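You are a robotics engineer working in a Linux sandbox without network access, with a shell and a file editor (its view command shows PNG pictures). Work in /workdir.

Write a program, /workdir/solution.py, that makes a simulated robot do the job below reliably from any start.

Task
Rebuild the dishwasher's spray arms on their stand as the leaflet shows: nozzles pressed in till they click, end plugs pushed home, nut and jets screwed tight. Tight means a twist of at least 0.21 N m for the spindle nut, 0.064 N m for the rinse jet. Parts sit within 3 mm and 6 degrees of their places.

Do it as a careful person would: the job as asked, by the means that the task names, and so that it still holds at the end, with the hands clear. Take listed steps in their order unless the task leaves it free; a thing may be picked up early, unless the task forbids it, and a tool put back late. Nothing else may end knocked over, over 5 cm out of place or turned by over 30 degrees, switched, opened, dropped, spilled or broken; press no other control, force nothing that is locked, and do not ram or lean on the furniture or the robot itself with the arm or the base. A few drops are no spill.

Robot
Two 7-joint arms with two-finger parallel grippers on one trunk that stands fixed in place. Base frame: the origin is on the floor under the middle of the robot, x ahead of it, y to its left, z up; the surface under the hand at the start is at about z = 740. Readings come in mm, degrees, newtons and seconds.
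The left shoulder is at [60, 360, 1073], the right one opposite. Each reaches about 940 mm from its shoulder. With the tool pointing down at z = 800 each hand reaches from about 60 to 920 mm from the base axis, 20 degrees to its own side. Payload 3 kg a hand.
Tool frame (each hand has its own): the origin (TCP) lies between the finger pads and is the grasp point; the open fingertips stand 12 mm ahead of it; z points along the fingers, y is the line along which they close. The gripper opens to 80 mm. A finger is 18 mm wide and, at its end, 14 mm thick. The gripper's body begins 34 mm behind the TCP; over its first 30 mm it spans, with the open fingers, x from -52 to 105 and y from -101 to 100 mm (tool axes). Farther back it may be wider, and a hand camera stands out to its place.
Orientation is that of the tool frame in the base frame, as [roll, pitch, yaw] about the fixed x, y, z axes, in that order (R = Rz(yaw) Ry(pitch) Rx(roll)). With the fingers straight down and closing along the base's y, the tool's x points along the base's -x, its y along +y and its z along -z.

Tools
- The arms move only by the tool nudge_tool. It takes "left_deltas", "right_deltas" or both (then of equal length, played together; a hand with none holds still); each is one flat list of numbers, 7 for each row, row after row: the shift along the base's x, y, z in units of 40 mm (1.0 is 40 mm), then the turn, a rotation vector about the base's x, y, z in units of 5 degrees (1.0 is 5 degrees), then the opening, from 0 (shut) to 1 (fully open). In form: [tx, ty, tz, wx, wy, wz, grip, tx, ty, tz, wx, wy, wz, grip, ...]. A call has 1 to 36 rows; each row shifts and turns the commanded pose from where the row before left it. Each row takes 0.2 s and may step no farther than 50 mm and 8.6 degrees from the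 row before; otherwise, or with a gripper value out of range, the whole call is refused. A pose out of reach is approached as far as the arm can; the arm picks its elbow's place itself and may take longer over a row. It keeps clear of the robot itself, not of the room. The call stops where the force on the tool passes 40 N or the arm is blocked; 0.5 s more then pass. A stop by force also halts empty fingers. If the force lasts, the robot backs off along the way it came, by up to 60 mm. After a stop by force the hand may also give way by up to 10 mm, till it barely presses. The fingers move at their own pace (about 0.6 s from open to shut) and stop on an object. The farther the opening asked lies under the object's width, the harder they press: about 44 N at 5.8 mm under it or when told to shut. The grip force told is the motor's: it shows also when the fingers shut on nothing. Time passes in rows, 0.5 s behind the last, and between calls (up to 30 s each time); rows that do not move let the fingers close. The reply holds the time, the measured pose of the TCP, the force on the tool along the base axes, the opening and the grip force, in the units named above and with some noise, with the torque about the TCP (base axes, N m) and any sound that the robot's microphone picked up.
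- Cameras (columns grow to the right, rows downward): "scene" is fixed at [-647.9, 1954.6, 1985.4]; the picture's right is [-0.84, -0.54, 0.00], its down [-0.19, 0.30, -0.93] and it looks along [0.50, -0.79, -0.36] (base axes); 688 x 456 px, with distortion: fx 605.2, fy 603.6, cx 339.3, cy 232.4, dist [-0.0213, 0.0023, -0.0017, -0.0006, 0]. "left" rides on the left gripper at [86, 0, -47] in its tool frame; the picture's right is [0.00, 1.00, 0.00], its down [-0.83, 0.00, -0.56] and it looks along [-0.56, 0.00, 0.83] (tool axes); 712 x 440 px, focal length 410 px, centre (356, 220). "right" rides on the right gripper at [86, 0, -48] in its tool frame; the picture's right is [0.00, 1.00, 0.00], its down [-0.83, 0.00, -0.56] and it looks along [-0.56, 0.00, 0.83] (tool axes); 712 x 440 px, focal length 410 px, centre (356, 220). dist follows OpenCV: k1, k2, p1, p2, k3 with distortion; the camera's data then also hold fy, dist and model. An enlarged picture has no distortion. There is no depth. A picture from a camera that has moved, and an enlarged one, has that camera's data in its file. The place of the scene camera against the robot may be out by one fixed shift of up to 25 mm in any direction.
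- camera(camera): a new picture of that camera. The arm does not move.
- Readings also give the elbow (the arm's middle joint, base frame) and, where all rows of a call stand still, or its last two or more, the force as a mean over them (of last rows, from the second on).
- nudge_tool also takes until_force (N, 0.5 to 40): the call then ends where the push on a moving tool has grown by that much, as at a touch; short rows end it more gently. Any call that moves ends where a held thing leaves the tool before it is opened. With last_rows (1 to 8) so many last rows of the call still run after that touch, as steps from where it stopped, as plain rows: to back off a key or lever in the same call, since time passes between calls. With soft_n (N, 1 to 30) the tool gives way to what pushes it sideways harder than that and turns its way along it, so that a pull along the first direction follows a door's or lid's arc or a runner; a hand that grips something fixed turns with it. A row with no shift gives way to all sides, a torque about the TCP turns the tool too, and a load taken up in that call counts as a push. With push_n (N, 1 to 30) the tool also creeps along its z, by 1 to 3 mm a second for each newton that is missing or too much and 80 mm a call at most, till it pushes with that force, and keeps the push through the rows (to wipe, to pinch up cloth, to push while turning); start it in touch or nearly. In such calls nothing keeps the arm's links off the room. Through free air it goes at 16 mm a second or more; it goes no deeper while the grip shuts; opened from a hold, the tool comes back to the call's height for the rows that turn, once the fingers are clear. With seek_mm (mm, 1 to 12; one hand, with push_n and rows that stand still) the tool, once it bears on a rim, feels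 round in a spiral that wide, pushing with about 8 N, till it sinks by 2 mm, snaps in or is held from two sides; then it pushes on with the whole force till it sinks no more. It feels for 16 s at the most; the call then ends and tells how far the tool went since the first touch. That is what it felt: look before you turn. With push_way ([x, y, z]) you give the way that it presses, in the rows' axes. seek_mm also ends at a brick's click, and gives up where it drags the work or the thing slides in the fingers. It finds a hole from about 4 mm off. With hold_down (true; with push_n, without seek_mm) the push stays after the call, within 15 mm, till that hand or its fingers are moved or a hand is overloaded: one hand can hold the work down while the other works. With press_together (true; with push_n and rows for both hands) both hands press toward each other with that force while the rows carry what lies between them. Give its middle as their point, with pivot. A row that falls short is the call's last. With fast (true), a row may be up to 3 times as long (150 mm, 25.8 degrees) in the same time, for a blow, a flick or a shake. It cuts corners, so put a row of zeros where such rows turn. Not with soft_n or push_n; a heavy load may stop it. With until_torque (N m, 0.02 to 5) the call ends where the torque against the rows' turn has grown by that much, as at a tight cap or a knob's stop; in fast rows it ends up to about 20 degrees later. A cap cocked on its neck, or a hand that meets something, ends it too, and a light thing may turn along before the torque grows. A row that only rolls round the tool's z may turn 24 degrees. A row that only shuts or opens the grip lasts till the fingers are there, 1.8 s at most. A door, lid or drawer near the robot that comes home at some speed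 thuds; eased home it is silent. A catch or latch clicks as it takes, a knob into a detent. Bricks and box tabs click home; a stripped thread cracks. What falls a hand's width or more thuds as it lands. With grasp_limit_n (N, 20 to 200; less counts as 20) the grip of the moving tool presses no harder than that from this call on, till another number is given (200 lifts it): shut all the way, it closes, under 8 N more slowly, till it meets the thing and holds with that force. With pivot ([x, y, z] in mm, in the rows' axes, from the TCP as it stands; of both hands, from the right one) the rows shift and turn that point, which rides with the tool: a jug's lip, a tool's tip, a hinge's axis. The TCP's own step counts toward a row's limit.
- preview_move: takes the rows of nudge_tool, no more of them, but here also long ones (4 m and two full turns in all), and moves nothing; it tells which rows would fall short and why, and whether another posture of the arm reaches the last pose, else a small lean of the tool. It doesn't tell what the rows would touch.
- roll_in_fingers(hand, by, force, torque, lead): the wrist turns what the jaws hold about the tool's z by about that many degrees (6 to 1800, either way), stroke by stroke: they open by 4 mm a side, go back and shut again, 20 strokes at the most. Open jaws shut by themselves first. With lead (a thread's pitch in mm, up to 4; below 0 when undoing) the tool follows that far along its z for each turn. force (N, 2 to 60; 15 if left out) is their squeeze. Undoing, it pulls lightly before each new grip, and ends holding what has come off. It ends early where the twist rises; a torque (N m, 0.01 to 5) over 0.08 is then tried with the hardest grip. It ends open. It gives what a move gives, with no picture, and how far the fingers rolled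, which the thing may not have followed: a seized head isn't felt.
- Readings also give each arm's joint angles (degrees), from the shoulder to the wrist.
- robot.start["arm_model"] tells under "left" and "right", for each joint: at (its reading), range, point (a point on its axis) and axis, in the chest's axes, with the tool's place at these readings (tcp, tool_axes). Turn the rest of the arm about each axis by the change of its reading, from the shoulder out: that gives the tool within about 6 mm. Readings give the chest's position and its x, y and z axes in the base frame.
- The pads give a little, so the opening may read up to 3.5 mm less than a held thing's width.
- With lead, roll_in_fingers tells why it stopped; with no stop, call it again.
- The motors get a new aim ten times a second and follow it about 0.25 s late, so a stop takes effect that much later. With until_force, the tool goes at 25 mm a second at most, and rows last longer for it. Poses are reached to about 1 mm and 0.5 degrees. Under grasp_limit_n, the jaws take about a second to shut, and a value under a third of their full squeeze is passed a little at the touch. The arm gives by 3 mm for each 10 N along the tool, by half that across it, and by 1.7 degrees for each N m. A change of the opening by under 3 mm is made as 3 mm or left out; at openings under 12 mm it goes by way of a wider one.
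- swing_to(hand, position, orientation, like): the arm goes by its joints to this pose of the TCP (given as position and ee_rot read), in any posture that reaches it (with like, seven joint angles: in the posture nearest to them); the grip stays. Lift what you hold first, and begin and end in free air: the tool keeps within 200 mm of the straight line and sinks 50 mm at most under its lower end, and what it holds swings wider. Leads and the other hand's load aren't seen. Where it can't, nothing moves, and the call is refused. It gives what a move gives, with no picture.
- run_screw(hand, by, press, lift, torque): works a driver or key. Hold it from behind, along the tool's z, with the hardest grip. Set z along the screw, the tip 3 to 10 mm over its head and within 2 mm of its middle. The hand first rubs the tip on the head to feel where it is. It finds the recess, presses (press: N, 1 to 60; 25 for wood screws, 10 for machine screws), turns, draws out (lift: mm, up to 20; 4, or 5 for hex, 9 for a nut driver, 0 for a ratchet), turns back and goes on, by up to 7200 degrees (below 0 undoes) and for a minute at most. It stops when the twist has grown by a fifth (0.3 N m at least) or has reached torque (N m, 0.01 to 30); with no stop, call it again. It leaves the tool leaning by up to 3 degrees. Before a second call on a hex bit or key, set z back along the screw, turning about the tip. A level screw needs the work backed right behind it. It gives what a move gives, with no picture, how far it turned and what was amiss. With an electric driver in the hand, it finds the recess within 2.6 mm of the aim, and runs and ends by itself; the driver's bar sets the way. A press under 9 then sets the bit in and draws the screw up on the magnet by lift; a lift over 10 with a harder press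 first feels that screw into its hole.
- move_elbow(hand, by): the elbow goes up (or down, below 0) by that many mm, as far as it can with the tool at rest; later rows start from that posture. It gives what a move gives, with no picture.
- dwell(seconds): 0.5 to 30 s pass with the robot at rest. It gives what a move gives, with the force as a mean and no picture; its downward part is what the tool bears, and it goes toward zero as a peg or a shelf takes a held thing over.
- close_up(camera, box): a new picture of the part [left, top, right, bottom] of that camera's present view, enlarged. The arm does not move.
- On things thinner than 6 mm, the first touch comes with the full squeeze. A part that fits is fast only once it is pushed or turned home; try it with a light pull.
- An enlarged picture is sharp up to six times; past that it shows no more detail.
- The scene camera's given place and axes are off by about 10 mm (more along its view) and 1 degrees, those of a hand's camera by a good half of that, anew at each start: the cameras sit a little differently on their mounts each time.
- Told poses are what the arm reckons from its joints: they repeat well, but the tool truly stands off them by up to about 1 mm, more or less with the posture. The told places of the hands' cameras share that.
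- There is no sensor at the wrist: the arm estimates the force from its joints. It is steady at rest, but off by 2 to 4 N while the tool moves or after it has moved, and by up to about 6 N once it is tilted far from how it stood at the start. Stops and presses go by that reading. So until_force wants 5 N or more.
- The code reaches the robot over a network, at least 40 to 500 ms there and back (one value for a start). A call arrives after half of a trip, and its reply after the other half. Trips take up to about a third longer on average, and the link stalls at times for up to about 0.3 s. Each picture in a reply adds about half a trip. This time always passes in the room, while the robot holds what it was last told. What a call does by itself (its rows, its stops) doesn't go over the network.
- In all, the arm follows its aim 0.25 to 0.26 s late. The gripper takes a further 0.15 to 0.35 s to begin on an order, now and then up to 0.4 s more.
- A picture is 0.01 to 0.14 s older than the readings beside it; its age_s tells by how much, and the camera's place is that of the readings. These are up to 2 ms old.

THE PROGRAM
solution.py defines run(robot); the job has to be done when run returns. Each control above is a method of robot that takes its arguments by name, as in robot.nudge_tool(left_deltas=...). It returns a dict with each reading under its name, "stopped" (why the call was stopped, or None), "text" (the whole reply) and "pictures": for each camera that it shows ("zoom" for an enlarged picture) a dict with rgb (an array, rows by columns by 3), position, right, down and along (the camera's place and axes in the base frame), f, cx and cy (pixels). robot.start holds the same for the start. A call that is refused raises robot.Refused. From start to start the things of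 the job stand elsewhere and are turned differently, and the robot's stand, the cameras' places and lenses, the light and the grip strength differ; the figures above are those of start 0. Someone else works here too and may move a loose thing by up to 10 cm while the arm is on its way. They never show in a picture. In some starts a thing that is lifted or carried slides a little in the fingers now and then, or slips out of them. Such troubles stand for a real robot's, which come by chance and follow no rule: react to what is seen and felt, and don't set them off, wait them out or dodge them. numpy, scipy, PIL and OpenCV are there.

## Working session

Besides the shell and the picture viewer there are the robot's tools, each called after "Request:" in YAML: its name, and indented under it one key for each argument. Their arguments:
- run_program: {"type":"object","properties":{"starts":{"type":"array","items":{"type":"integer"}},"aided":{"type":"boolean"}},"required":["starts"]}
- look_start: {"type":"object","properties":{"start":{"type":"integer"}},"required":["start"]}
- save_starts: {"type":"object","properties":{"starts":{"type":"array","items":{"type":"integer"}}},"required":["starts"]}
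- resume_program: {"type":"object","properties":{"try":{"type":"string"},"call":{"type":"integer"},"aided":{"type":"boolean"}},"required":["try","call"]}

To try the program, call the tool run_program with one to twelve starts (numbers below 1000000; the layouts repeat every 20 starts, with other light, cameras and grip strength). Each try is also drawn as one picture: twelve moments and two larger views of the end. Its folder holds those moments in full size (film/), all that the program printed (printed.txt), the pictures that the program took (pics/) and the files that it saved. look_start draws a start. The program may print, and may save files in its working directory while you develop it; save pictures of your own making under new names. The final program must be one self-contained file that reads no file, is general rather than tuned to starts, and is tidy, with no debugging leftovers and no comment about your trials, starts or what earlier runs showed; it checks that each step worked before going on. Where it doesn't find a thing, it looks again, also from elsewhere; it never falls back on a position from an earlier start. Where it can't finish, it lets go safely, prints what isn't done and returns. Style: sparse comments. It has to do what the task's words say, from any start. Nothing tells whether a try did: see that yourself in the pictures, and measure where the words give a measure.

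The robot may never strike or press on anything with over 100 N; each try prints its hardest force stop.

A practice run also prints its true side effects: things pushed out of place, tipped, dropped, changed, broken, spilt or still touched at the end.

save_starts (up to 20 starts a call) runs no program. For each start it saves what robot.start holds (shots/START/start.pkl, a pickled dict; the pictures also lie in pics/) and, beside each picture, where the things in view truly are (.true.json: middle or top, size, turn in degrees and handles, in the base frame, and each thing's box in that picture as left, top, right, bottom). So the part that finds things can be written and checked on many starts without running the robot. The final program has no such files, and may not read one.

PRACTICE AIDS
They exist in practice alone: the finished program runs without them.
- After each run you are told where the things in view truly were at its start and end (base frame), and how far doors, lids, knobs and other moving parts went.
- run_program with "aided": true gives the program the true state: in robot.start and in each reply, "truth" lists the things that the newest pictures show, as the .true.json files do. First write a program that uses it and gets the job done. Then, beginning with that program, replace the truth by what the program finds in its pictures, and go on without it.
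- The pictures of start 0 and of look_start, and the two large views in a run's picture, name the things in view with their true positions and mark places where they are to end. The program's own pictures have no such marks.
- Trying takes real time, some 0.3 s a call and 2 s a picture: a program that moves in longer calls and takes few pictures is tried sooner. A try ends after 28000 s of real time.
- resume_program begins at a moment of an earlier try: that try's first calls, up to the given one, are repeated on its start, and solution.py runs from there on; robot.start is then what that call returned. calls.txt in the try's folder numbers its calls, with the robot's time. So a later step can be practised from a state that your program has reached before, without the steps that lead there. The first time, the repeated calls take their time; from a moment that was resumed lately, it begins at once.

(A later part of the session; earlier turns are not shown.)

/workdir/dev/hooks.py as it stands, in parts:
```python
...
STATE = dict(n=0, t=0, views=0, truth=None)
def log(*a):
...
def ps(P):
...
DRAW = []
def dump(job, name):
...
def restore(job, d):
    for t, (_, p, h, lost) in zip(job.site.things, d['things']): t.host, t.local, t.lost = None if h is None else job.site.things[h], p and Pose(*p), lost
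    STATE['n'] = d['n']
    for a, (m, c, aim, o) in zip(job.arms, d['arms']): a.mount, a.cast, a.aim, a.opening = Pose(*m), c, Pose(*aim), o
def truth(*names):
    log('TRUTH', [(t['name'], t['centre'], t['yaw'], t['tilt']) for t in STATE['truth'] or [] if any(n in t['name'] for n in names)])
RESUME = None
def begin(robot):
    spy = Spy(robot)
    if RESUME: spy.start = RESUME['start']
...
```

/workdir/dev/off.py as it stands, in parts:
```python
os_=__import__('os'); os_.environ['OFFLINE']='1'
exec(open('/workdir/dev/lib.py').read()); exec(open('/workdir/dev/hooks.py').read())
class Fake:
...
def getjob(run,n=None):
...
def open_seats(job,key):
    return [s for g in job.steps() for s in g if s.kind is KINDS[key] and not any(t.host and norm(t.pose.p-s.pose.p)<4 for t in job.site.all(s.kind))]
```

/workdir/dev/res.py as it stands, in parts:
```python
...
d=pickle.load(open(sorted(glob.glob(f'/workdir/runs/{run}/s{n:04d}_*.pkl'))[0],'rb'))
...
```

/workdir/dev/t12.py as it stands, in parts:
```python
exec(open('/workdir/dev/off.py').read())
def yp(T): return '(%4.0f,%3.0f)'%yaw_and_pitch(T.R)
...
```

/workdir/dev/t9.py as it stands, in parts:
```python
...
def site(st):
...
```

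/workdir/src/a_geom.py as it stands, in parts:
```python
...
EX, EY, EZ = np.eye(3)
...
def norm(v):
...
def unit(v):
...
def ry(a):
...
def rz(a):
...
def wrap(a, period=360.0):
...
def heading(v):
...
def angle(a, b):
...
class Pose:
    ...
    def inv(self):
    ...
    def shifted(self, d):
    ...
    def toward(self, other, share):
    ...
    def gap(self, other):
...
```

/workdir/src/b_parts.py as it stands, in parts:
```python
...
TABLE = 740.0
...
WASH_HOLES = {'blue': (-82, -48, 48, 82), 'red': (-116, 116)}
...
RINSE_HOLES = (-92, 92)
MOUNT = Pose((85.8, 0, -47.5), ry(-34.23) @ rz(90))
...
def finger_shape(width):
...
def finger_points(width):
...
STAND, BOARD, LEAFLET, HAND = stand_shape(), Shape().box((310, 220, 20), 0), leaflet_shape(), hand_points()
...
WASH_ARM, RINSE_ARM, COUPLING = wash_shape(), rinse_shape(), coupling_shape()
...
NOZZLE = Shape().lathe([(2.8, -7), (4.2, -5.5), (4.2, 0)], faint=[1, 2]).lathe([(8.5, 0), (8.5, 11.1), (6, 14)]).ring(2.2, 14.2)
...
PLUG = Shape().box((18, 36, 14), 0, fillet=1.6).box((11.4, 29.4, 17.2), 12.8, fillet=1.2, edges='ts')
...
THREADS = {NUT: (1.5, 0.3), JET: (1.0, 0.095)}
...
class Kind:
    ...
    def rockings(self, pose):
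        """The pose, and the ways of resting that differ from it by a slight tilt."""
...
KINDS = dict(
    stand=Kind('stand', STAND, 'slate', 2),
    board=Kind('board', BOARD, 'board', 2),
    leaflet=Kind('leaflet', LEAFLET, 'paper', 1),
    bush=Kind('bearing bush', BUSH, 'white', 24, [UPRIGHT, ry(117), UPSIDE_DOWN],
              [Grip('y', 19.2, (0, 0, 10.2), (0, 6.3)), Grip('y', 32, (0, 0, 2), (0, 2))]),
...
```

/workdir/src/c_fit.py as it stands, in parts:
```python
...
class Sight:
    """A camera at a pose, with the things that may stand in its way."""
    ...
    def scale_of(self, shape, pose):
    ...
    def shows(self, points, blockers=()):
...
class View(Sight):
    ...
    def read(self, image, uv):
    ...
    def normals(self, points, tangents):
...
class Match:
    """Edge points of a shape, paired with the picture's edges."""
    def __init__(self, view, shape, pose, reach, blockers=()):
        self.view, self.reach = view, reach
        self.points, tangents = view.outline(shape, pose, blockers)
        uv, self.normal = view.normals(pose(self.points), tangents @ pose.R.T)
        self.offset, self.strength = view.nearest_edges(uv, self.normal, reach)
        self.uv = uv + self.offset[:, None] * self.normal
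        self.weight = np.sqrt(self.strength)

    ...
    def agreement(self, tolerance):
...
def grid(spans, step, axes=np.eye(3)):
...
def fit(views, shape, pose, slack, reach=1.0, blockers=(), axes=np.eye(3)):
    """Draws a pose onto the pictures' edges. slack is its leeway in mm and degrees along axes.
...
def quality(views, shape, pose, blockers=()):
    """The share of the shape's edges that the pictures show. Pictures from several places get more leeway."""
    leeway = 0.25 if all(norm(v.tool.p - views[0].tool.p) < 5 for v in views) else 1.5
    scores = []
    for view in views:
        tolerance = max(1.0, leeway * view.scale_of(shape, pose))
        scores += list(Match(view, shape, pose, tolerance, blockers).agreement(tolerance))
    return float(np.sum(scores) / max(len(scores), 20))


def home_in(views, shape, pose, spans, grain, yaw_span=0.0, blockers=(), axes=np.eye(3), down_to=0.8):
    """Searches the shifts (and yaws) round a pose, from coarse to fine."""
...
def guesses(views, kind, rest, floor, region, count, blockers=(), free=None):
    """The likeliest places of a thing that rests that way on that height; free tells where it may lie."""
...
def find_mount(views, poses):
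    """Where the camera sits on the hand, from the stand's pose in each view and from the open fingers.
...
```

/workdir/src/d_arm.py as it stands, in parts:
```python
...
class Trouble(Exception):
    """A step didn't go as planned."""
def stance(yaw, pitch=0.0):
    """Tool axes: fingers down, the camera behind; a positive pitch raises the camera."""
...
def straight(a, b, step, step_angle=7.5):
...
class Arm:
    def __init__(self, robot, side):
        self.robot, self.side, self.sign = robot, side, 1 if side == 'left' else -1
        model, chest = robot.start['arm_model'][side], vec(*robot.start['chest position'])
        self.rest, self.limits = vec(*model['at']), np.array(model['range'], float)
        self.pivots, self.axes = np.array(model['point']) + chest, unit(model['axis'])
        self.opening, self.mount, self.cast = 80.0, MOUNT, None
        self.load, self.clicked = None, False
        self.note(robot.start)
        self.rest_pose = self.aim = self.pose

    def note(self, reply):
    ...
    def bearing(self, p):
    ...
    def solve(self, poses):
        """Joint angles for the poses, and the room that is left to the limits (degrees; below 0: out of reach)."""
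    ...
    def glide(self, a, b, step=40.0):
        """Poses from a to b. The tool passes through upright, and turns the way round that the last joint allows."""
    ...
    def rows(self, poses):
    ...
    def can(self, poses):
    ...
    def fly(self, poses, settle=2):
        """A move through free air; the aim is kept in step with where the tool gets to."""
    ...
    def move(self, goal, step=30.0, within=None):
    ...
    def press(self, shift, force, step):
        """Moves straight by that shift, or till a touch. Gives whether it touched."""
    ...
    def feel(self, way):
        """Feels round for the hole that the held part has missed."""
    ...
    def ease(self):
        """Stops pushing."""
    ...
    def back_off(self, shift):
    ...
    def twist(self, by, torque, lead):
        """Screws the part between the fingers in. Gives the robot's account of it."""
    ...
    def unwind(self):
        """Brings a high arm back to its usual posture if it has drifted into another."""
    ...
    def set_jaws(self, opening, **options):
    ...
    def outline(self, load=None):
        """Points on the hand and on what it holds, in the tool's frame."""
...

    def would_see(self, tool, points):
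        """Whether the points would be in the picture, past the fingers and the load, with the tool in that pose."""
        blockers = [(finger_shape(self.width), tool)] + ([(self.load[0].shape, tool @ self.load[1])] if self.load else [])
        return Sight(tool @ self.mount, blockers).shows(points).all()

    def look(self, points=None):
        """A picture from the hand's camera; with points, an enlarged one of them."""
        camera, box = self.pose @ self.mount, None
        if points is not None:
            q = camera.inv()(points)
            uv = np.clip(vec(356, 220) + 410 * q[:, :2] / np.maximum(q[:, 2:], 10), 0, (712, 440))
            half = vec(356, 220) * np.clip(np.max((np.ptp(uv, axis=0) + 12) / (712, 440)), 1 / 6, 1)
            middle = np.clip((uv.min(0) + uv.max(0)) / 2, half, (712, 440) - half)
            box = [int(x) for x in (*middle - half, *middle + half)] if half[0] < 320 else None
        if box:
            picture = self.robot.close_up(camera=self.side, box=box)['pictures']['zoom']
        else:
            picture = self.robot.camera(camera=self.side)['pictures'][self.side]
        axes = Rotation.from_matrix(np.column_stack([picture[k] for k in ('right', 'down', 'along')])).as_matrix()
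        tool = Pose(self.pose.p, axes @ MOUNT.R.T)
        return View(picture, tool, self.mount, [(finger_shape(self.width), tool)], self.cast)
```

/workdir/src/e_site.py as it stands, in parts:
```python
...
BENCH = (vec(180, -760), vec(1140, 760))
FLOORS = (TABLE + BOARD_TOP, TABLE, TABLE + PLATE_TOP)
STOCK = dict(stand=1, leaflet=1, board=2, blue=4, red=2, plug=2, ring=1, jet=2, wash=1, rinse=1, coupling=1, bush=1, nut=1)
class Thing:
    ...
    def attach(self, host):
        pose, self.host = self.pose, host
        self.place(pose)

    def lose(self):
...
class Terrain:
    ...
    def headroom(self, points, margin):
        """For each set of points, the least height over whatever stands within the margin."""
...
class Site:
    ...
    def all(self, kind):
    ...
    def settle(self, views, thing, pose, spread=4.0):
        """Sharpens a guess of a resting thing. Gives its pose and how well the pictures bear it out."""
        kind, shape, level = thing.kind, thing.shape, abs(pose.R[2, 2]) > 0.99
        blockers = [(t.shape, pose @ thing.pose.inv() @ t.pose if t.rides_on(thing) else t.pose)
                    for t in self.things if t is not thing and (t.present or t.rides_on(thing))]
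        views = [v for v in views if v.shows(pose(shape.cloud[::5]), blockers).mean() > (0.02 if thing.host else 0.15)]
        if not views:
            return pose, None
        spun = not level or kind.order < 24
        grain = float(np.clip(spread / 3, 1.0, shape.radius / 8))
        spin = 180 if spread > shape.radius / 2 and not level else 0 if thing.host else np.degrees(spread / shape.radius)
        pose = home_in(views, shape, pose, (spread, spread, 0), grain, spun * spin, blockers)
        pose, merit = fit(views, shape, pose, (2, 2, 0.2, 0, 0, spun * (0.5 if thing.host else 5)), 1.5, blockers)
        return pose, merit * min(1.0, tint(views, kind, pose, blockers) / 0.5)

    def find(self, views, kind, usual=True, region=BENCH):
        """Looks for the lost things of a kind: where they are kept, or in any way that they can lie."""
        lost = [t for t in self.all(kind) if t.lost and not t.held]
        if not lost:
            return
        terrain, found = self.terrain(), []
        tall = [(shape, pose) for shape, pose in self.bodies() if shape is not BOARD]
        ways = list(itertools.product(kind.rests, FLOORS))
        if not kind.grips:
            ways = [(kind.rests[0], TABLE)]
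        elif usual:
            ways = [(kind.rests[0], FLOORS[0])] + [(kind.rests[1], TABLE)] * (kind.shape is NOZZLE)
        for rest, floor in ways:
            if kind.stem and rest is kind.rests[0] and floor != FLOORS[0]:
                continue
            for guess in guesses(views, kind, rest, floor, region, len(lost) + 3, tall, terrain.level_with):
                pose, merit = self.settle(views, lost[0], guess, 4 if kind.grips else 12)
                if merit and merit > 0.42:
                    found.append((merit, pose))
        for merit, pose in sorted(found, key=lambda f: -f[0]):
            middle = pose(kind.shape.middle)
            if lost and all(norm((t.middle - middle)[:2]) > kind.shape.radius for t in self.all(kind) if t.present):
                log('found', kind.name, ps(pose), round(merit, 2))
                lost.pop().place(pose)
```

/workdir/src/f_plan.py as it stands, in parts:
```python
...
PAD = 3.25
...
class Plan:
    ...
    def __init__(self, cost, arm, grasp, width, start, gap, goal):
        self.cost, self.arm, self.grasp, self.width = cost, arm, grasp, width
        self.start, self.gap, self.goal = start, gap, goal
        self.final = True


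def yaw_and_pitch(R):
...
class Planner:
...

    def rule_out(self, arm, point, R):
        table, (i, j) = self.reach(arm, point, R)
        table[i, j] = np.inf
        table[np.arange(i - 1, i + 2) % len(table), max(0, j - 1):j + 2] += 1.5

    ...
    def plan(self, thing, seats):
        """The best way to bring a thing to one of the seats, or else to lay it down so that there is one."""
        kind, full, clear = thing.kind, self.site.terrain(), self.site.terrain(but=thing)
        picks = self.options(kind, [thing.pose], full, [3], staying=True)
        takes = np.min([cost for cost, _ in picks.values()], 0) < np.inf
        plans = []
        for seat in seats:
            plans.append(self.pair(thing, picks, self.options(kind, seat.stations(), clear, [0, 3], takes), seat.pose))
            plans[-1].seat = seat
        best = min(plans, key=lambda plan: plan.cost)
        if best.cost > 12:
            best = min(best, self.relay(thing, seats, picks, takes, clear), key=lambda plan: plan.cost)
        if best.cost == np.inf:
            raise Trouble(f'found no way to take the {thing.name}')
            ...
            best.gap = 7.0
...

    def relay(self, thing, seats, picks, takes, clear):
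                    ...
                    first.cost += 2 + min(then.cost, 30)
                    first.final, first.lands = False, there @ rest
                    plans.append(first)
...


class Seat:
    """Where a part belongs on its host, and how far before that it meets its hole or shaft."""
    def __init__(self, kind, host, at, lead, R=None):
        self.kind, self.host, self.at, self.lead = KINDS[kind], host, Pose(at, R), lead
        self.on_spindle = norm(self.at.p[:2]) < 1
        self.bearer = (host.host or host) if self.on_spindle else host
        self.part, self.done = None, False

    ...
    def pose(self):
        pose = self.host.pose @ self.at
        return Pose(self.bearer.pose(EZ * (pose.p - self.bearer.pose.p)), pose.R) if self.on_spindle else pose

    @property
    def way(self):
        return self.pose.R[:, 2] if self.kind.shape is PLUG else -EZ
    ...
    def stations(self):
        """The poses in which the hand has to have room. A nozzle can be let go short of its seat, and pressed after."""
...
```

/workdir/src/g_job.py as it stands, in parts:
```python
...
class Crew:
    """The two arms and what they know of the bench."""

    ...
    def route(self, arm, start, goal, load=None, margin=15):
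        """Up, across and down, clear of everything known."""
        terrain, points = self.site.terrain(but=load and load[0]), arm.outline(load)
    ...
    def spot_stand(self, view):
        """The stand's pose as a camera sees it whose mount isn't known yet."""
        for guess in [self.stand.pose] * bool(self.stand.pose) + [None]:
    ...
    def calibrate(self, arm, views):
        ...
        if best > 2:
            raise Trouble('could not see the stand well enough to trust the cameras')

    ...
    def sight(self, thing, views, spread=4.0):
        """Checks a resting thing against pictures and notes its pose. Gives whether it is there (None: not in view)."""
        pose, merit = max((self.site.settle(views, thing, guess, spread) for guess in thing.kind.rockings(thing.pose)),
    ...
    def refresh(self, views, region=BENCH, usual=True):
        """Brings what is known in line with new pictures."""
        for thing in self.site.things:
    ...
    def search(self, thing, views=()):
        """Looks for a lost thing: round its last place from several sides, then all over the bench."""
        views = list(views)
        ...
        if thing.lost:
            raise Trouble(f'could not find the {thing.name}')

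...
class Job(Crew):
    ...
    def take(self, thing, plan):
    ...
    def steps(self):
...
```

```bash
cd /workdir; cat > src/g_crew.py <<'E'
# ---------------------------------------------------------------- moving about and looking

SURVEY = ((510, 380, 31), (660, 350, 18), (620, 100, 8), (510, 110, 29))
FRINGES = ((400, 130, 40), (400, 420, 40), (560, 560, 30), (720, 480, 0), (720, 200, -10))
SURE = 0.42


def around(point, size):
    return point + grid((size,) * 3, size)


class Crew:
    """The two arms and what they know of the bench."""

    def __init__(self, robot):
        self.robot, self.site = robot, Site()
        self.arms = [Arm(robot, 'right'), Arm(robot, 'left')]
        self.planner = Planner(self.arms, self.site)
        self.stand = self.site.things[0]

    def route(self, arm, start, goal, load=None, margin=15):
        """Up, across and down, clear of everything known."""
        terrain, points = self.site.terrain(but=load and load[0]), arm.outline(load)
        top = float(max(p.p[2] + margin - terrain.headroom(p(points), margin) for p in [start] + arm.glide(start, goal)))
        over, above = (Pose((*p.p[:2], max(top, p.p[2])), p.R) for p in (start, goal))
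        up, down = straight(start, over, 35) + [over], [above] + straight(above, goal, 30)
        return (up if top > start.p[2] else []) + arm.glide(over, above) + (down if top > goal.p[2] else [])

    def park(self, arm):
        goal = Pose((400, arm.sign * 480, 1050), stance(0))
        if norm(arm.pose.p - goal.p) > 10:
            arm.fly(self.route(arm, arm.aim, Pose((*arm.aim.p[:2], max(arm.aim.p[2], 940)), arm.aim.R)), settle=0)
            arm.fly(self.route(arm, arm.aim, goal), settle=0)

    def travel(self, arm, goal, margin=15):
        self.park(self.arms[arm is self.arms[0]])
        arm.fly(self.route(arm, arm.aim, goal, arm.load, margin))

    def nearest_arm(self, point):
        return min(self.arms, key=lambda arm: norm(arm.pivots[0] - point) + 0.2 * norm(arm.pose.p - point))

    def gaze(self, arm, point, yaw, pitch, distance):
        """Takes a picture with the point in its middle, from the nearest stance that the arm can take."""
        changes = sorted(itertools.product(range(-120, 121, 30), range(0, -61, -10)), key=lambda c: abs(c[0]) / 10 - c[1])
        stances = [stance(arm.bearing(point) + yaw + more_yaw, pitch + more_pitch) for more_yaw, more_pitch in changes]
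        poses = [Pose(point - R @ (MOUNT.p + distance * MOUNT.R[:, 2]), R) for R in stances]
        terrain = self.site.terrain()
        for pose, room in zip(poses, arm.solve(poses)[1]):
            if room > 8 and terrain.headroom(pose(arm.outline()), 15) > 12:
                self.travel(arm, pose)
                return arm.look()
        raise Trouble('found no place to look from')

    def scan(self, arm, places=SURVEY):
        views = []
        arm.opening = 80.0
        for x, y, pitch in places:
            self.travel(arm, Pose((x, arm.sign * y, 1060), stance(0, pitch)))
            views.append(arm.look())
        if arm.cast is None:
            arm.cast = np.median([v.cast for v in views], 0)
        for view in views:
            view.cast = arm.cast
        return views

    def spot_stand(self, view):
        """The stand's pose as a camera sees it whose mount isn't known yet."""
        for guess in [self.stand.pose] * bool(self.stand.pose) + [None]:
            guess = guess or (guesses([view], self.stand.kind, Pose(), TABLE, BENCH, 1) or [Pose()])[0]
            pose = home_in([view], STAND, guess, (24, 24, 24), 4, 3)
            pose, merit = fit([view], STAND, pose, (3, 3, 3, 1, 1, 1), 1.5)
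            if merit > 0.5:
                return pose

    def calibrate(self, arm, views):
        best = np.inf
        for _ in range(4):
            seen = next(filter(None, map(self.spot_stand, views[::-1])), None)
            if not seen:
                views = self.scan(arm)
                continue
            self.stand.place(Pose((*seen.p[:2], TABLE), rz(seen.yaw)))
            middle, views, poses = seen.p * (1, 1, 0) + EZ * (TABLE + 25), [], []
            for yaw, pitch, distance in ((0, -15, 270), (-65, 0, 250), (65, 0, 250), (0, 15, 290)):
                views.append(self.gaze(arm, middle, yaw, pitch, distance))
                poses.append(self.spot_stand(views[-1]))
            if all(poses):
                mount, pose, scatter = find_mount(views, poses)
                log('mount', arm.side, MOUNT.gap(mount), ps(pose), scatter)
                if scatter < best:
                    best, arm.mount = scatter, mount
                    self.stand.place(pose)
                if scatter < 1.25:
                    break
        if best > 2:
            raise Trouble('could not see the stand well enough to trust the cameras')

    def survey(self):
        views = []
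        for arm in self.arms:
            arm.move(Pose((*arm.aim.p[:2], 1060), arm.aim.R))
        for arm in self.arms:
            own = self.scan(arm)
            self.calibrate(arm, own)
            for view in own:
                view.camera = view.tool @ arm.mount
            views += own
        self.park(self.arms[1])
        self.refresh(views)

    def sight(self, thing, views, spread=4.0):
        """Checks a resting thing against pictures and notes its pose. Gives whether it is there (None: not in view)."""
        pose, merit = max((self.site.settle(views, thing, guess, spread) for guess in thing.kind.rockings(thing.pose)),
                          key=lambda found: found[1] or 0)
        log('sight', views[0].n, thing.name, thing.pose.gap(pose), merit and round(merit, 2))
        DRAW.append((views[0].n, thing.name, pose.p, pose.R))
        if merit and merit > SURE:
            thing.place(pose)
        return merit and merit > SURE

    def sight_near(self, view, point, but=None):
        for thing in self.site.things:
            if thing.present and thing is not but and not thing.host:
                if np.linalg.norm(thing.pose(thing.shape.cloud) - point, axis=1).min() < 70:
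                    self.sight(thing, [view])

    def refresh(self, views, region=BENCH, usual=True):
        """Brings what is known in line with new pictures."""
        for thing in self.site.things:
            if thing.present and not thing.host and thing.shape is not LEAFLET:
                core = thing.pose(thing.kind.core)
                plain = [v for v in views if v.shows(core, self.site.bodies(but=thing)).mean() > 0.6]
                thing.lost = bool(plain) and not self.sight(thing, plain)
        for name in STOCK:
            self.site.find(views, KINDS[name], usual, region)

    def search(self, thing, views=()):
        """Looks for a lost thing: round its last place from several sides, then all over the bench."""
        views = list(views)
        if thing.pose:
            last, reach = thing.middle, 130 + thing.shape.radius
            last[2] = min(last[2], FLOORS[0])
            region = np.maximum(last[:2] - reach, BENCH[0]), np.minimum(last[:2] + reach, BENCH[1])
            arm = next((arm for arm in self.arms if arm.load), None) or self.nearest_arm(last)
            arm.opening = 0.0 if arm.load else 80.0
            for yaw in (0, 60, -60):
                views.append(self.gaze(arm, last, yaw, 15, 350))
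                self.refresh(views, region, usual=False)
                if not thing.lost:
                    return
        for places in (SURVEY, FRINGES) * (not any(arm.load for arm in self.arms)):
            self.refresh([view for arm in self.arms for view in self.scan(arm, places)], usual=False)
            if not thing.lost:
                return
        raise Trouble(f'could not find the {thing.name}')
E
rm src/g_job.py; cat > src/h_job.py <<'E'
# ---------------------------------------------------------------- taking and laying down

class Handler(Crew):
    def hover(self, tool, height):
        """A pose over a tool pose from which the camera sees its place well."""
        yaw, pitch = yaw_and_pitch(tool.R)
        camera = tool.R @ MOUNT.p
        height = max(height, 0.55 * norm(camera[:2]) - camera[2])
        return tool.shifted(EZ * height + rz(yaw) @ EX * 30 * max(0, np.sin(np.radians(pitch))))

    def vantage(self, arm, tool, point):
        """A pose over a tool pose from which the camera sees round the point, past the load."""
        start, terrain = self.hover(tool, 22), self.site.terrain()
        shifts = grid((120, 120, 20), 20, rz(yaw_and_pitch(tool.R)[0])) + 20 * EZ
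        inward = unit(arm.pivots[0] - tool.p)
        poses = [start.shifted(s) for s in sorted(shifts, key=lambda s: norm(s) - 0.2 * s @ inward)]
        for pose, room in zip(poses, arm.solve(poses)[1]):
            if room > 4 and terrain.headroom(pose(arm.outline()), 15) > 10 and arm.would_see(pose, around(point, 10)):
                return pose
        return start.shifted(40 * EZ)

    def feasible(self, plan, thing):
        arm, pick, place = plan.arm, plan.start @ plan.grasp, plan.goal @ plan.grasp
        there = self.route(arm, arm.aim, self.hover(pick, 45)) + [pick]
        on = self.route(arm, pick, self.hover(place, 60), (thing, plan.grasp.inv())) + [place]
        on += arm.glide(self.hover(place, 60), Pose(place.p + 130 * EZ, stance(yaw_and_pitch(place.R)[0])))
        for path, tool, pose in ((there, pick, plan.start), (there + on, place, plan.goal)):
            step = 1 + len(path) // 30
            if not arm.can([p for k, p in enumerate(path) if k % step == 0 or p in (pick, place)]):
                self.planner.shun(arm, pose(thing.shape.middle), tool.R, np.inf)
                return False
        return True

    def plan(self, thing, seats):
        for _ in range(12):
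            plan = self.planner.plan(thing, seats)
            log('plan', thing.name, plan.arm.side, round(plan.cost, 1), 'final' if plan.seat else 'RELAY', thing.pose.p, np.round(yaw_and_pitch((plan.start @ plan.grasp).R)), plan.goal.p, np.round(yaw_and_pitch((plan.goal @ plan.grasp).R)), plan.grasp.p, plan.width, plan.gap)
            self.park(self.arms[plan.arm is self.arms[0]])
            if self.feasible(plan, thing):
                return plan
        raise Trouble(f'the {thing.name} is out of reach')

    def approach(self, thing, seats):
        """Brings a hand over the thing, and looks till the plan suits what is there."""
        plan = self.plan(thing, seats)
        for _ in range(5):
            arm = plan.arm
            arm.opening = min(plan.width + 30, 80)
            self.travel(arm, self.hover(plan.start @ plan.grasp, 45))
            before, wide = thing.pose, arm.look()
            self.sight_near(wide, thing.middle, but=thing)
            if not self.sight(thing, [wide], 8):
                if thing.host:
                    raise Trouble(f'the {thing.name} is not where it was put')
                thing.lose()
                self.search(thing, [wide])
                plan = self.plan(thing, seats)
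                continue
            if thing.shape.radius < 50:
                self.sight(thing, [arm.look(around(thing.middle, thing.shape.radius))], 2)
            plan.start = thing.pose @ before.inv() @ plan.start
            tool = plan.start @ plan.grasp
            crowding = self.planner.crowding(self.site.terrain(), tool.p[None], tool.R[None], np.array([plan.width]), [plan.gap])
            if angle(before.R[2], thing.pose.R[2]) < 5 and crowding[0] < np.inf:
                return plan
            plan = self.plan(thing, seats)
        raise Trouble(f'found no free grasp on the {thing.name}')

    def grip(self, thing, plan):
        arm, tool = plan.arm, plan.start @ plan.grasp
        arm.opening = plan.width + 2 * plan.gap
        arm.move(tool.shifted(EZ * 24), within=0.6)
        blocked = arm.press(tool.p - arm.pose.p, 9, 4)
        if not blocked:
            arm.move(tool, within=0.5)
            arm.set_jaws(0)
        log('grip', thing.name, arm.width, plan.width, tool.gap(arm.pose))
        if blocked or not -3.8 - 3 * (not plan.seat) < arm.width - plan.width < 1.4:
            self.planner.shun(arm, plan.start(thing.shape.middle), tool.R, 1.0)
            raise Trouble(f'the fingers did not close on the {thing.name}')
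        held, planned = arm.pose.inv() @ plan.start, plan.grasp.inv()
        arm.load, thing.held = (thing, Pose((held.p[0], planned.p[1], held.p[2]), planned.R)), True
        arm.came_from = tool
        self.check_load(arm)

    def check_load(self, arm):
        """Measures where the part sits in the fingers, since it may have slid."""
        thing, held = arm.load
        if arm.width < 6:
            raise Trouble(f'the {thing.name} slipped out')
        view = arm.look(around((arm.pose @ held)(thing.shape.middle), thing.shape.radius + 3))
        view.blockers.pop()
        bodies, tool = self.site.bodies(), view.tool

        def measure(guess):
            return fit([view], thing.shape, guess, (1.5, 0.5, 1.5, 0.3, 3, 0.3), 1.5, bodies, tool.R)

        seen, merit = measure(tool @ held)
        step = 6 if thing.shape.radius < 50 else 2
        for tilt in range(-5 * step, 6 * step, step) if merit < 0.66 else ():
            guess = tool @ Pose(EZ * PAD, ry(tilt)) @ held.shifted(-EZ * PAD)
            other, other_merit = measure(home_in([view], thing.shape, guess, (9, 0, 9), 1.5, 0, bodies, tool.R))
            if other_merit - 0.07 > merit:
                seen, merit = other, other_merit - 0.07
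        log('load', view.n, thing.name, held.gap(view.tool.inv() @ seen), round(merit, 2), arm.width)
        DRAW.append((view.n, thing.name, seen.p, seen.R))
        if merit > SURE:
            arm.load = thing, tool.inv() @ seen

    def let_go(self, arm, pose):
        thing = arm.load[0]
        arm.set_jaws(arm.width + 7)
        thing.held, arm.load = False, None
        thing.place(pose)
        arm.back_off(EZ * 25)

    def lay(self, arm, tool, lands):
        self.travel(arm, self.hover(tool, 30))
        arm.move(tool.shifted(EZ * 10))
        arm.press(EZ * -18, 5, 1.2)
        log('laid', tool.gap(arm.pose), arm.force)
        arm.move(arm.pose.shifted(EZ * 0.5))
        self.let_go(arm, lands)

    def empty_hand(self, arm):
        """After trouble: lays a held part back where it came from, and brings the hand up."""
        arm.ease()
        if arm.load and arm.width > 6:
            thing, held = arm.load
            self.lay(arm, arm.came_from, arm.came_from @ held)
            thing.lose()
        elif arm.load:
            thing, arm.load = arm.load[0], None
            thing.place(arm.pose)
            thing.lose()
        elif arm.opening == 0:
            arm.set_jaws(arm.width + 8)
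        if arm.pose.p[2] < 940:
            arm.back_off(EZ * (940 - arm.pose.p[2]))
        arm.unwind()


# ---------------------------------------------------------------- the job

class Job(Handler):
    def __init__(self, robot):
        super().__init__(robot)
        stand = self.stand
        self.wash, rinse = (next(t for t in self.site.things if t.shape is s) for s in (WASH_ARM, RINSE_ARM))
        wash = self.wash
        self.steps = [[Seat('bush', stand, (0, 0, 30), 77)], [Seat('wash', stand, (0, 0, 34), 73)],
                      *[[Seat(colour, wash, (x, 0, 18), 7) for x in xs] for colour, xs in WASH_HOLES.items()],
                      [Seat('plug', wash, (k * 159, 0, 9), 16, ry(-90 * k)) for k in (-1, 1)],
                      [Seat('coupling', wash, (0, 0, 18), 55)], [Seat('rinse', wash, (0, 0, 38), 35, rz(90))],
                      [Seat('ring', stand, (0, 0, 88), 19)], [Seat('nut', stand, (0, 0, 96), 11)],
                      [Seat('jet', rinse, (x, 0, 12), 6) for x in RINSE_HOLES]]

    def find_stand(self, views=()):
        self.stand.lose()
        self.search(self.stand, views)

    def aim_at(self, arm, seat):
        """Measures the seat from where the hand is. Gives whether it is there."""
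        wide = arm.look()
        on_stand = self.sight(self.stand, [wide], 5)
        if seat.host is not self.stand:
            on_stand = self.sight(seat.host, [wide], 5) or (seat.on_spindle and on_stand)
        if not on_stand:
            return False
        close, bearer = arm.look(around(seat.mouth, 14)), self.stand if seat.on_spindle else seat.host
        pose, merit = fit([close], bearer.shape, bearer.pose, (1, 1, 0.1, 0, 0, 0), 1.2, self.site.bodies(but=bearer))
        log('mouth', close.n, bearer.name, bearer.pose.gap(pose), round(merit, 2))
        DRAW.append((close.n, bearer.name, pose.p, pose.R))
        if merit > 0.35:
            bearer.place(pose)
        return merit > 0.35

    def drive(self, arm, seat):
        """Moves the held part home from just before its hole or shaft. Gives whether it got there."""
        shape, way = seat.kind.shape, seat.way

        def short():
            return seat.short(arm.pose @ arm.load[1])

        def advance(to, force, step):
            touched = arm.press(way * (short() - to), force, step)
            log('advance', to, force, touched, round(short(), 1), arm.force, arm.clicked)
            return touched

        # The fingertips may meet the host before the part is home.
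        spare = self.site.terrain().headroom(arm.pose.shifted(way * short())(finger_points(arm.width)), 0)
        arm.clicked = False
        for attempt in range(4):
            if shape is NOZZLE:
                advance(1, 8, 1.2)
                advance(*((-9, 24, 1.5) if spare > 0.5 else (-2, 13, 1.2)))
                if arm.clicked or short() < 4.5:
                    return True
            elif shape is PLUG:
                advance(1, 6, 1.2)
                if short() < 5 and (advance(-8, 11, 1.0) or True) and short() < 1.5:
                    return True
            elif shape in THREADS:
                advance(-2, 6, 1.0)
                return True
            else:
                if short() < seat.lead - 5 or not advance(seat.lead - 6, 7, 1.2):
                    if short() < 16 or not advance(14, 7, 3):
                        advance(-4, 7, 1.5)
                if short() < 1.8 - min(spare, 0):
                    return True
            arm.ease()
            if attempt and shape in (COUPLING, RINSE_ARM) and short() < 12:
                part = arm.pose @ arm.load[1]
                arm.move(Pose(part.p + 2 * EZ, rz(3.0 * attempt * (-1) ** attempt) @ part.R) @ arm.load[1].inv())
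            arm.feel(way)
        return False

    def insert(self, thing, plan):
        arm, seat = plan.arm, plan.seat
        turned = seat.pose.inv() @ plan.goal

        def tool(before):
            return (seat.pose @ turned @ arm.load[1].inv()).shifted(-seat.way * before)

        for _ in range(3):
            self.travel(arm, self.vantage(arm, tool(seat.lead + 6), seat.mouth))
            self.check_load(arm)
            if not self.aim_at(arm, seat):
                self.find_stand()
                continue
            terrain = self.site.terrain()
            for pose in (tool(seat.short(station)) for station in seat.stations()):
                if min(terrain.headroom(pose(finger_points(arm.width)), 0) + 2, terrain.headroom(pose(HAND), 1)) < 0 or arm.solve([pose])[1][0] < 0:
                    raise Trouble(f'the grasp on the {thing.name} leaves no room at its place')
            self.travel(arm, tool(seat.lead + 3).shifted(EZ * 12), margin=4)
            arm.move(tool(seat.lead + 3), step=6, within=0.35)
            log('over', tool(seat.lead + 3).gap(arm.pose), arm.force)
            if self.drive(arm, seat):
                thing.attach(seat.host)
                seat.part = thing
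                return self.leave(arm, seat)
            arm.look()
            arm.back_off(-seat.way * (seat.lead + 5 - seat.short(arm.pose @ arm.load[1])))
        raise Trouble(f'the {thing.name} did not go on')

    def leave(self, arm, seat):
        """Lets go of a part in its seat; a threaded one is screwed tight first if the grasp allows it."""
        thing, held = arm.load
        pose = arm.pose @ held
        if thing.shape in THREADS:
            return self.screw(arm, seat)
        arm.ease()
        seat.done = arm.clicked or thing.shape is not NOZZLE
        self.let_go(arm, pose.shifted(seat.way * seat.short(pose) * seat.done))
        arm.look(); truth(thing.name.split()[-1], 'stand', 'wash arm')

    def screw(self, arm, seat):
        thing, held = arm.load
        pitch, torque = THREADS[thing.shape]
        arm.look(around(seat.pose.p, 25)); truth(thing.name.split()[-1], 'stand', 'rinse arm')
        for _ in range(4):
            said = arm.twist(1800, torque, pitch)
            log('rolled', round(seat.short(arm.pose @ held), 1)); arm.look(around(seat.pose.p, 25)); truth(thing.name.split()[-1], 'stand', 'rinse arm', 'wash arm')
            if 'twist' in said:
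                break
        seat.done = True
        self.let_go(arm, seat.pose)

    def poke(self, seat):
        """Presses a half-way nozzle home with the shut fingertips."""
        top = seat.part.pose.p + 14 * EZ
        arm = self.nearest_arm(top)
        arm.opening, arm.clicked = 30.0, False
        self.travel(arm, self.hover(self.planner.poke(arm, top + 3 * EZ), 40))
        if not self.sight(self.wash, [arm.look()], 5):
            raise Trouble('the wash arm is not where it was')
        tool = self.planner.poke(arm, seat.pose.p + 21 * EZ)
        arm.opening = 0.0
        self.travel(arm, tool.shifted(EZ * 15))
        arm.move(tool, within=0.7)
        for force in (22, 31):
            if not arm.clicked:
                arm.press(EZ * -22, force, 1.5)
                log('poke', arm.pose.p - seat.pose.p, arm.force, arm.clicked)
        arm.back_off(EZ * 20)
        if not arm.clicked:
            raise Trouble(f'the {seat.part.name} did not click')
        seat.part.place(seat.pose)
        seat.done = True

    def centre_wash_arm(self):
        """The wash arm has play on its bush, and the coupling needs its socket right round the spindle."""
        wash, seat = self.wash, self.steps[1][0]
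        for _ in range(4):
            arm = self.nearest_arm(wash.middle)
            arm.opening = 80.0
            view = self.gaze(arm, seat.mouth, 0, 30, 160)
            if not (self.sight(self.stand, [view], 5) and self.sight(wash, [view], 5)):
                self.find_stand([view])
                continue
            close = arm.look(around(seat.mouth - 25 * EZ, 20))
            for thing in (self.stand, wash):
                pose, merit = fit([close], thing.shape, thing.pose, (1, 1, 0, 0, 0, 0), 1.2, self.site.bodies(but=thing))
                DRAW.append((close.n, thing.name, pose.p, pose.R))
                thing.place(pose)
            shift, spin = (seat.pose.p - wash.pose.p) * (1, 1, 0), wrap(seat.pose.yaw - wash.pose.yaw, 180)
            log('centre', shift, spin); truth('stand', 'wash arm')
            if norm(shift) < 0.8:
                return
            plan = self.approach(wash, [seat])
            arm, goal = plan.arm, Pose(wash.pose.p + shift, rz(spin) @ wash.pose.R) @ wash.pose.inv()
            self.grip(wash, plan)
            arm.move(goal @ plan.start @ plan.grasp, step=1, within=0.3)
            self.let_go(arm, goal @ wash.pose)

    def fit_one(self, seats):
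        loose = [t for t in self.site.all(seats[0].kind) if not t.host]
        thing = max(loose, key=lambda t: -2 if t.lost else -round(abs(t.pose.R[2, 2])))
        if thing.lost:
            self.search(thing)
        if thing.shape is COUPLING:
            self.centre_wash_arm()
        plan = self.approach(thing, seats)
        self.grip(thing, plan)
        plan.arm.fly(straight(plan.arm.aim, plan.arm.aim.shifted(EZ * 12), 4), settle=0)
        if plan.seat:
            self.insert(thing, plan)
        else:
            self.lay(plan.arm, plan.goal @ plan.arm.load[1].inv(), plan.lands)

    def do_step(self, seats):
        troubles = []
        for _ in range(10 * len(seats)):
            begun = [seat for seat in seats if seat.part and not seat.done]
            try:
                if begun:
                    self.poke(begun[0])
                elif all(seat.done for seat in seats):
                    return
                else:
                    self.fit_one([seat for seat in seats if not seat.part])
                dump(self, 'step')
            except Trouble as trouble:
                log('TROUBLE', trouble)
                troubles.append(trouble)
                for arm in self.arms:
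                    self.empty_hand(arm)
                if len(troubles) > 3 + len(seats):
                    raise
        raise Trouble(f'could not fit the {seats[0].kind.name}')
E
python3 - <<'E'
def sub(f, a, b):
    s=open(f).read(); assert s.count(a)==1, (f, a, s.count(a)); open(f,'w').write(s.replace(a,b))
f='src/f_plan.py'
sub(f,"""    def rule_out(self, arm, point, R):
        table, (i, j) = self.reach(arm, point, R)
        table[i, j] = np.inf
""","""    def shun(self, arm, point, R, cost):
        \"\"\"Notes a stance that didn't work, so that another is tried next.\"\"\"
        table, (i, j) = self.reach(arm, point, R)
        table[i, j] += cost
""")
sub(f,"        self.final = True\n","        self.seat = self.lands = None\n")
sub(f,"first.final, first.lands = False, there @ rest","first.lands = there @ rest")
sub(f,"        if best.cost > 12:","        if best.cost > 12 and not thing.host:")
sub(f,"""        self.on_spindle = norm(self.at.p[:2]) < 1
        self.bearer = (host.host or host) if self.on_spindle else host
""","""        self.on_spindle = norm(self.at.p[:2]) < 1
""")
sub(f,"""        pose = self.host.pose @ self.at
        return Pose(self.bearer.pose(EZ * (pose.p - self.bearer.pose.p)), pose.R) if self.on_spindle else pose
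""","""        pose = self.host.pose @ self.at
        if self.on_spindle:
            pose.p[:2] = (self.host.host or self.host).pose.p[:2]
        return pose
""")
f='src/d_arm.py'
sub(f,"        self.load, self.clicked = None, False\n","        self.load, self.came_from, self.clicked = None, None, False\n")
sub(f,"""        blockers = [(finger_shape(self.width), tool)] + ([(self.load[0].shape, tool @ self.load[1])] if self.load else [])
        return Sight(tool @ self.mount, blockers).shows(points).all()
""","""        return Sight(tool @ self.mount, self.blockers(tool)).shows(points).all()
""")
sub(f,"""    def would_see(""","""    def blockers(self, tool):
        return [(finger_shape(self.width), tool)] + ([(self.load[0].shape, tool @ self.load[1])] if self.load else [])

    def would_see(""")
sub(f,"[(finger_shape(self.width), tool)], self.cast)","self.blockers(tool), self.cast)")
f='src/e_site.py'
sub(f,"""        pose, self.host = self.pose, host
        self.place(pose)
""","""        pose, self.host = self.pose, host
        self.place(pose)
""")
sub(f,"""        spin = 180 if spread > shape.radius / 2 and not level else 0 if thing.host else np.degrees(spread / shape.radius)
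""","""        spin = 180 if spread > shape.radius / 2 and not level else np.degrees(spread / shape.radius) + 4 * (shape is RINSE_ARM)
""")
sub(f,"spun * (0.5 if thing.host else 5)","spun * (2 if thing.host else 5)")
sub(f,"""                lost.pop().place(pose)""","""                thing = min(lost, key=lambda t: norm(t.middle - middle) if t.pose else np.inf)
                lost.remove(thing)
                if kind.shape is STAND and thing.pose and pose.R[:, 0] @ thing.pose.R[:, 0] < 0:
                    pose = pose @ Pose(R=rz(180))
                thing.place(pose)""")
f='src/c_fit.py'
sub(f,"""        self.points, tangents = view.outline(shape, pose, blockers)
        uv, self.normal = view.normals(pose(self.points), tangents @ pose.R.T)""","""        self.points, self.tangents = view.outline(shape, pose, blockers)
        uv, self.normal = view.normals(pose(self.points), self.tangents @ pose.R.T)""")
sub(f,"""    scores = []
    for view in views:
        tolerance = max(1.0, leeway * view.scale_of(shape, pose))
        scores += list(Match(view, shape, pose, tolerance, blockers).agreement(tolerance))
    return float(np.sum(scores) / max(len(scores), 20))
""","""    matches = [Match(v, shape, pose, max(1.0, leeway * v.scale_of(shape, pose)), blockers) for v in views]
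    scores = np.concatenate([m.agreement(m.reach) for m in matches])
    across = np.concatenate([np.abs(m.tangents[:, 0]) < 0.9 for m in matches])
    share = scores.sum() / max(len(scores), 20)
    # A long thing's long edges alone don't tell whether it has moved along them.
    return float(min(share, 0.15 + scores[across].mean()) if shape.radius > 50 and across.sum() > 8 else share)
""")
# hooks
f='dev/hooks.py'
sub(f,"""                     arms=[""","""                     seats=[[(ix.get(id(s.part)), s.done) for s in g] for g in job.steps], arms=[""")
sub(f,"""    STATE['n'] = d['n']
""","""    STATE['n'] = d['n']
    for k, g in enumerate(job.steps):
        for j, s in enumerate(g):
            if 'seats' in d: p, s.done = d['seats'][k][j]; s.part = None if p is None else job.site.things[p]
            elif s.host.pose:
                s.part = next((t for t in job.site.all(s.kind) if t.host and norm(t.pose.p - s.pose.p) < 5), None); s.done = bool(s.part)
""")
sub('dev/off.py',"    return [s for g in job.steps() for s in g if s.kind is KINDS[key] and not any(t.host and norm(t.pose.p-s.pose.p)<4 for t in job.site.all(s.kind))]","    return [s for g in job.steps for s in g if s.kind is KINDS[key] and not s.part]")
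E
cat > dev/m1.py <<'E'
def run(robot):
    job = begin(robot)
    try:
        if not RESUME: job.survey(); dump(job, 'survey')
        for seats in job.steps: job.do_step(seats)
        for arm in job.arms: job.park(arm)
    except Exception:
        log(traceback.format_exc())
    dump(job, 'end')
E
cat > dev/m2.py <<'E'
def together(job, goals, step, **options):
    n = max(len(straight(arm.aim, goal, step)) for arm, goal in goals.items())
    reply = job.robot.nudge_tool(**{arm.side + '_deltas': arm.rows([arm.aim.toward(goal, (k + 1) / n) for k in range(n)]) for arm, goal in goals.items()}, **options)
    for arm, goal in goals.items():
        arm.note(reply); arm.aim = arm.pose if reply['stopped'] else goal
    return reply['stopped']
def run(robot):
    job = begin(robot)
    try:
        seats = sorted(job.steps[4], key=lambda s: s.pose.p[1])
        tools = {}
        for arm, seat in list(zip(job.arms, seats))[::-1]:
            yaw = heading(seat.way); yaw = yaw if abs(wrap(yaw - arm.bearing(seat.pose.p))) < 100 else yaw + 180
            tools[arm] = tool = Pose(seat.pose.p - seat.way * 17 + EZ * 6, stance(yaw))
            arm.opening = 0
            arm.fly(job.route(arm, arm.aim, tool.shifted(EZ * 40)))
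            arm.move(tool, within=0.7)
        ways = {arm: seat.way for arm, seat in zip(job.arms, seats)}
        for arm in job.arms:
            log('touch', arm.press(ways[arm] * 10, 5, 1), arm.force)
        home = {arm: arm.aim for arm in job.arms}
        st = together(job, {arm: home[arm].shifted(ways[arm] * 14) for arm in job.arms}, 1.0, until_force=33)
        log('squeeze', st, [(round(tools[arm].gap(arm.pose)[:3] @ ways[arm], 1), round(arm.force @ ways[arm], 1)) for arm in job.arms])
        together(job, {arm: home[arm].shifted(ways[arm] * -4) for arm in job.arms}, 5)
        for arm in job.arms:
            arm.back_off(EZ * 50); arm.look(); truth('plug', 'wash arm')
        dump(job, 'squeezed')
        for seats in job.steps: job.do_step(seats)
        for arm in job.arms: job.park(arm)
    except Exception:
        log(traceback.format_exc())
    dump(job, 'end')
E
cat > /tmp/t.py <<'E'
exec(open('/workdir/dev/off.py').read())
job=getjob('020_start14',466)
for k in ('ring','nut','jet'):
    th=[t for t in job.site.all(KINDS[k]) if not t.host][0]
    t0=time.time(); p=job.planner.plan(th,open_seats(job,k))
    print(k,p.cost,p.arm.side,p.grasp.p,p.width,yaw_and_pitch((p.start@p.grasp).R),yaw_and_pitch((p.goal@p.grasp).R),time.time()-t0)
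p=job.planner.plan(job.wash,job.steps[1]); 
E
python3 /tmp/t.py 2>&1 | tail -5; python3 dev/res.py 020_start14 411 dev/m2.py
```

```text
ring 3.129437031175473 right [-0.    0.   13.75] 28 (np.float64(15.000000000000002), np.float64(-7.016709298534875e-15)) (np.float64(12.630871982945196), np.float64(0.027648196243719527)) 0.8730506896972656
nut 0.5426103002914011 right [-0.    0.   15.15] 31.7 (np.float64(15.000000000000002), np.float64(-7.016709298534875e-15)) (np.float64(12.630871982945196), np.float64(0.027648196243719527)) 3.2267496585845947
jet 0.8981584089898987 right [-0.   -0.   15.25] 14.7 (np.float64(13.187307541566682), np.float64(-7.016709298534876e-15)) (np.float64(42.72951617739206), np.float64(0.024915568130846173)) 2.1313419342041016
```

Request:
resume_program:
  try: "020_start14"
  call: 411
  aided: true

```text
start 14: the program ran to its end; ended at 1318 s after 223 calls; force stops 0; side effects: none; picture: runs/021_start14/film.png
truly, at the start (base frame, mm): spray arm stand middle [638.0, 28.0, 793.0], turned -78.0 degrees; bearing bush middle [523.0, -276.0, 769.0], turned -77.0 degrees; steel wash arm middle [650.0, 401.0, 774.0], turned -5.0 degrees; square coupling middle [544.0, -340.0, 775.0], turned -77.0 degrees; steel rinse arm middle [666.0, -378.0, 768.0], turned -77.0 degrees; thrust ring middle [586.0, -260.0, 764.0], turned -77.0 degrees; arm end plug middle [699.0, 283.0, 775.0], turned -98.0 degrees; arm end plug middle [767.0, 277.0, 775.0], turned -98.0 degrees; spindle nut middle [688.0, -298.0, 768.0], turned -77.0 degrees; blue wash nozzle middle [534.0, 341.0, 763.0], turned -95.0 degrees; blue wash nozzle middle [589.0, 337.0, 763.0], turned -95.0 degrees; blue wash nozzle middle [583.0, 277.0,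 763.0], turned -95.0 degrees; blue wash nozzle middle [638.0, 272.0, 763.0], turned -95.0 degrees; red wash nozzle middle [543.0, 213.0, 748.0], turned -46.0 degrees; red wash nozzle middle [644.0, 332.0, 763.0], turned -95.0 degrees; rinse jet middle [752.0, -221.0, 765.0], turned -77.0 degrees
truly, at the end (base frame, mm): spray arm stand middle [637.0, 28.0, 793.0], turned -78.0 degrees; bearing bush middle [637.0, 27.0, 779.0], turned -145.0 degrees; steel wash arm middle [637.0, 27.0, 788.0], turned -78.0 degrees; steel rinse arm middle [637.0, 27.0, 820.0], turned -79.0 degrees; arm end plug middle [606.0, 169.0, 782.0], turned 101.0 degrees; arm end plug middle [667.0, -115.0, 782.0], turned -78.0 degrees; spindle nut middle [637.0, 28.0, 844.0], turned 138.0 degrees; blue wash nozzle middle [620.0, 108.0, 795.0], turned -98.0 degrees; blue wash nozzle middle [654.0, -53.0, 795.0], turned -98.0 degrees; blue wash nozzle middle [647.0, -20.0, 795.0], turned -98.0 degrees; blue wash nozzle middle [627.0, 74.0, 795.0], turned -97.0 degrees; red wash nozzle middle [613.0, 141.0, 796.0], turned 27.0 degrees; red wash nozzle middle [661.0, -86.0, 795.0], turned -98.0 degrees; rinse jet middle [547.0, 10.0, 829.0], turned -103.0 degrees; rinse jet middle [727.0, 45.0, 829.0], turned -103.0 degrees; grey nozzle board middle [643.0, 327.0, 750.0], turned -95.0 degrees
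```

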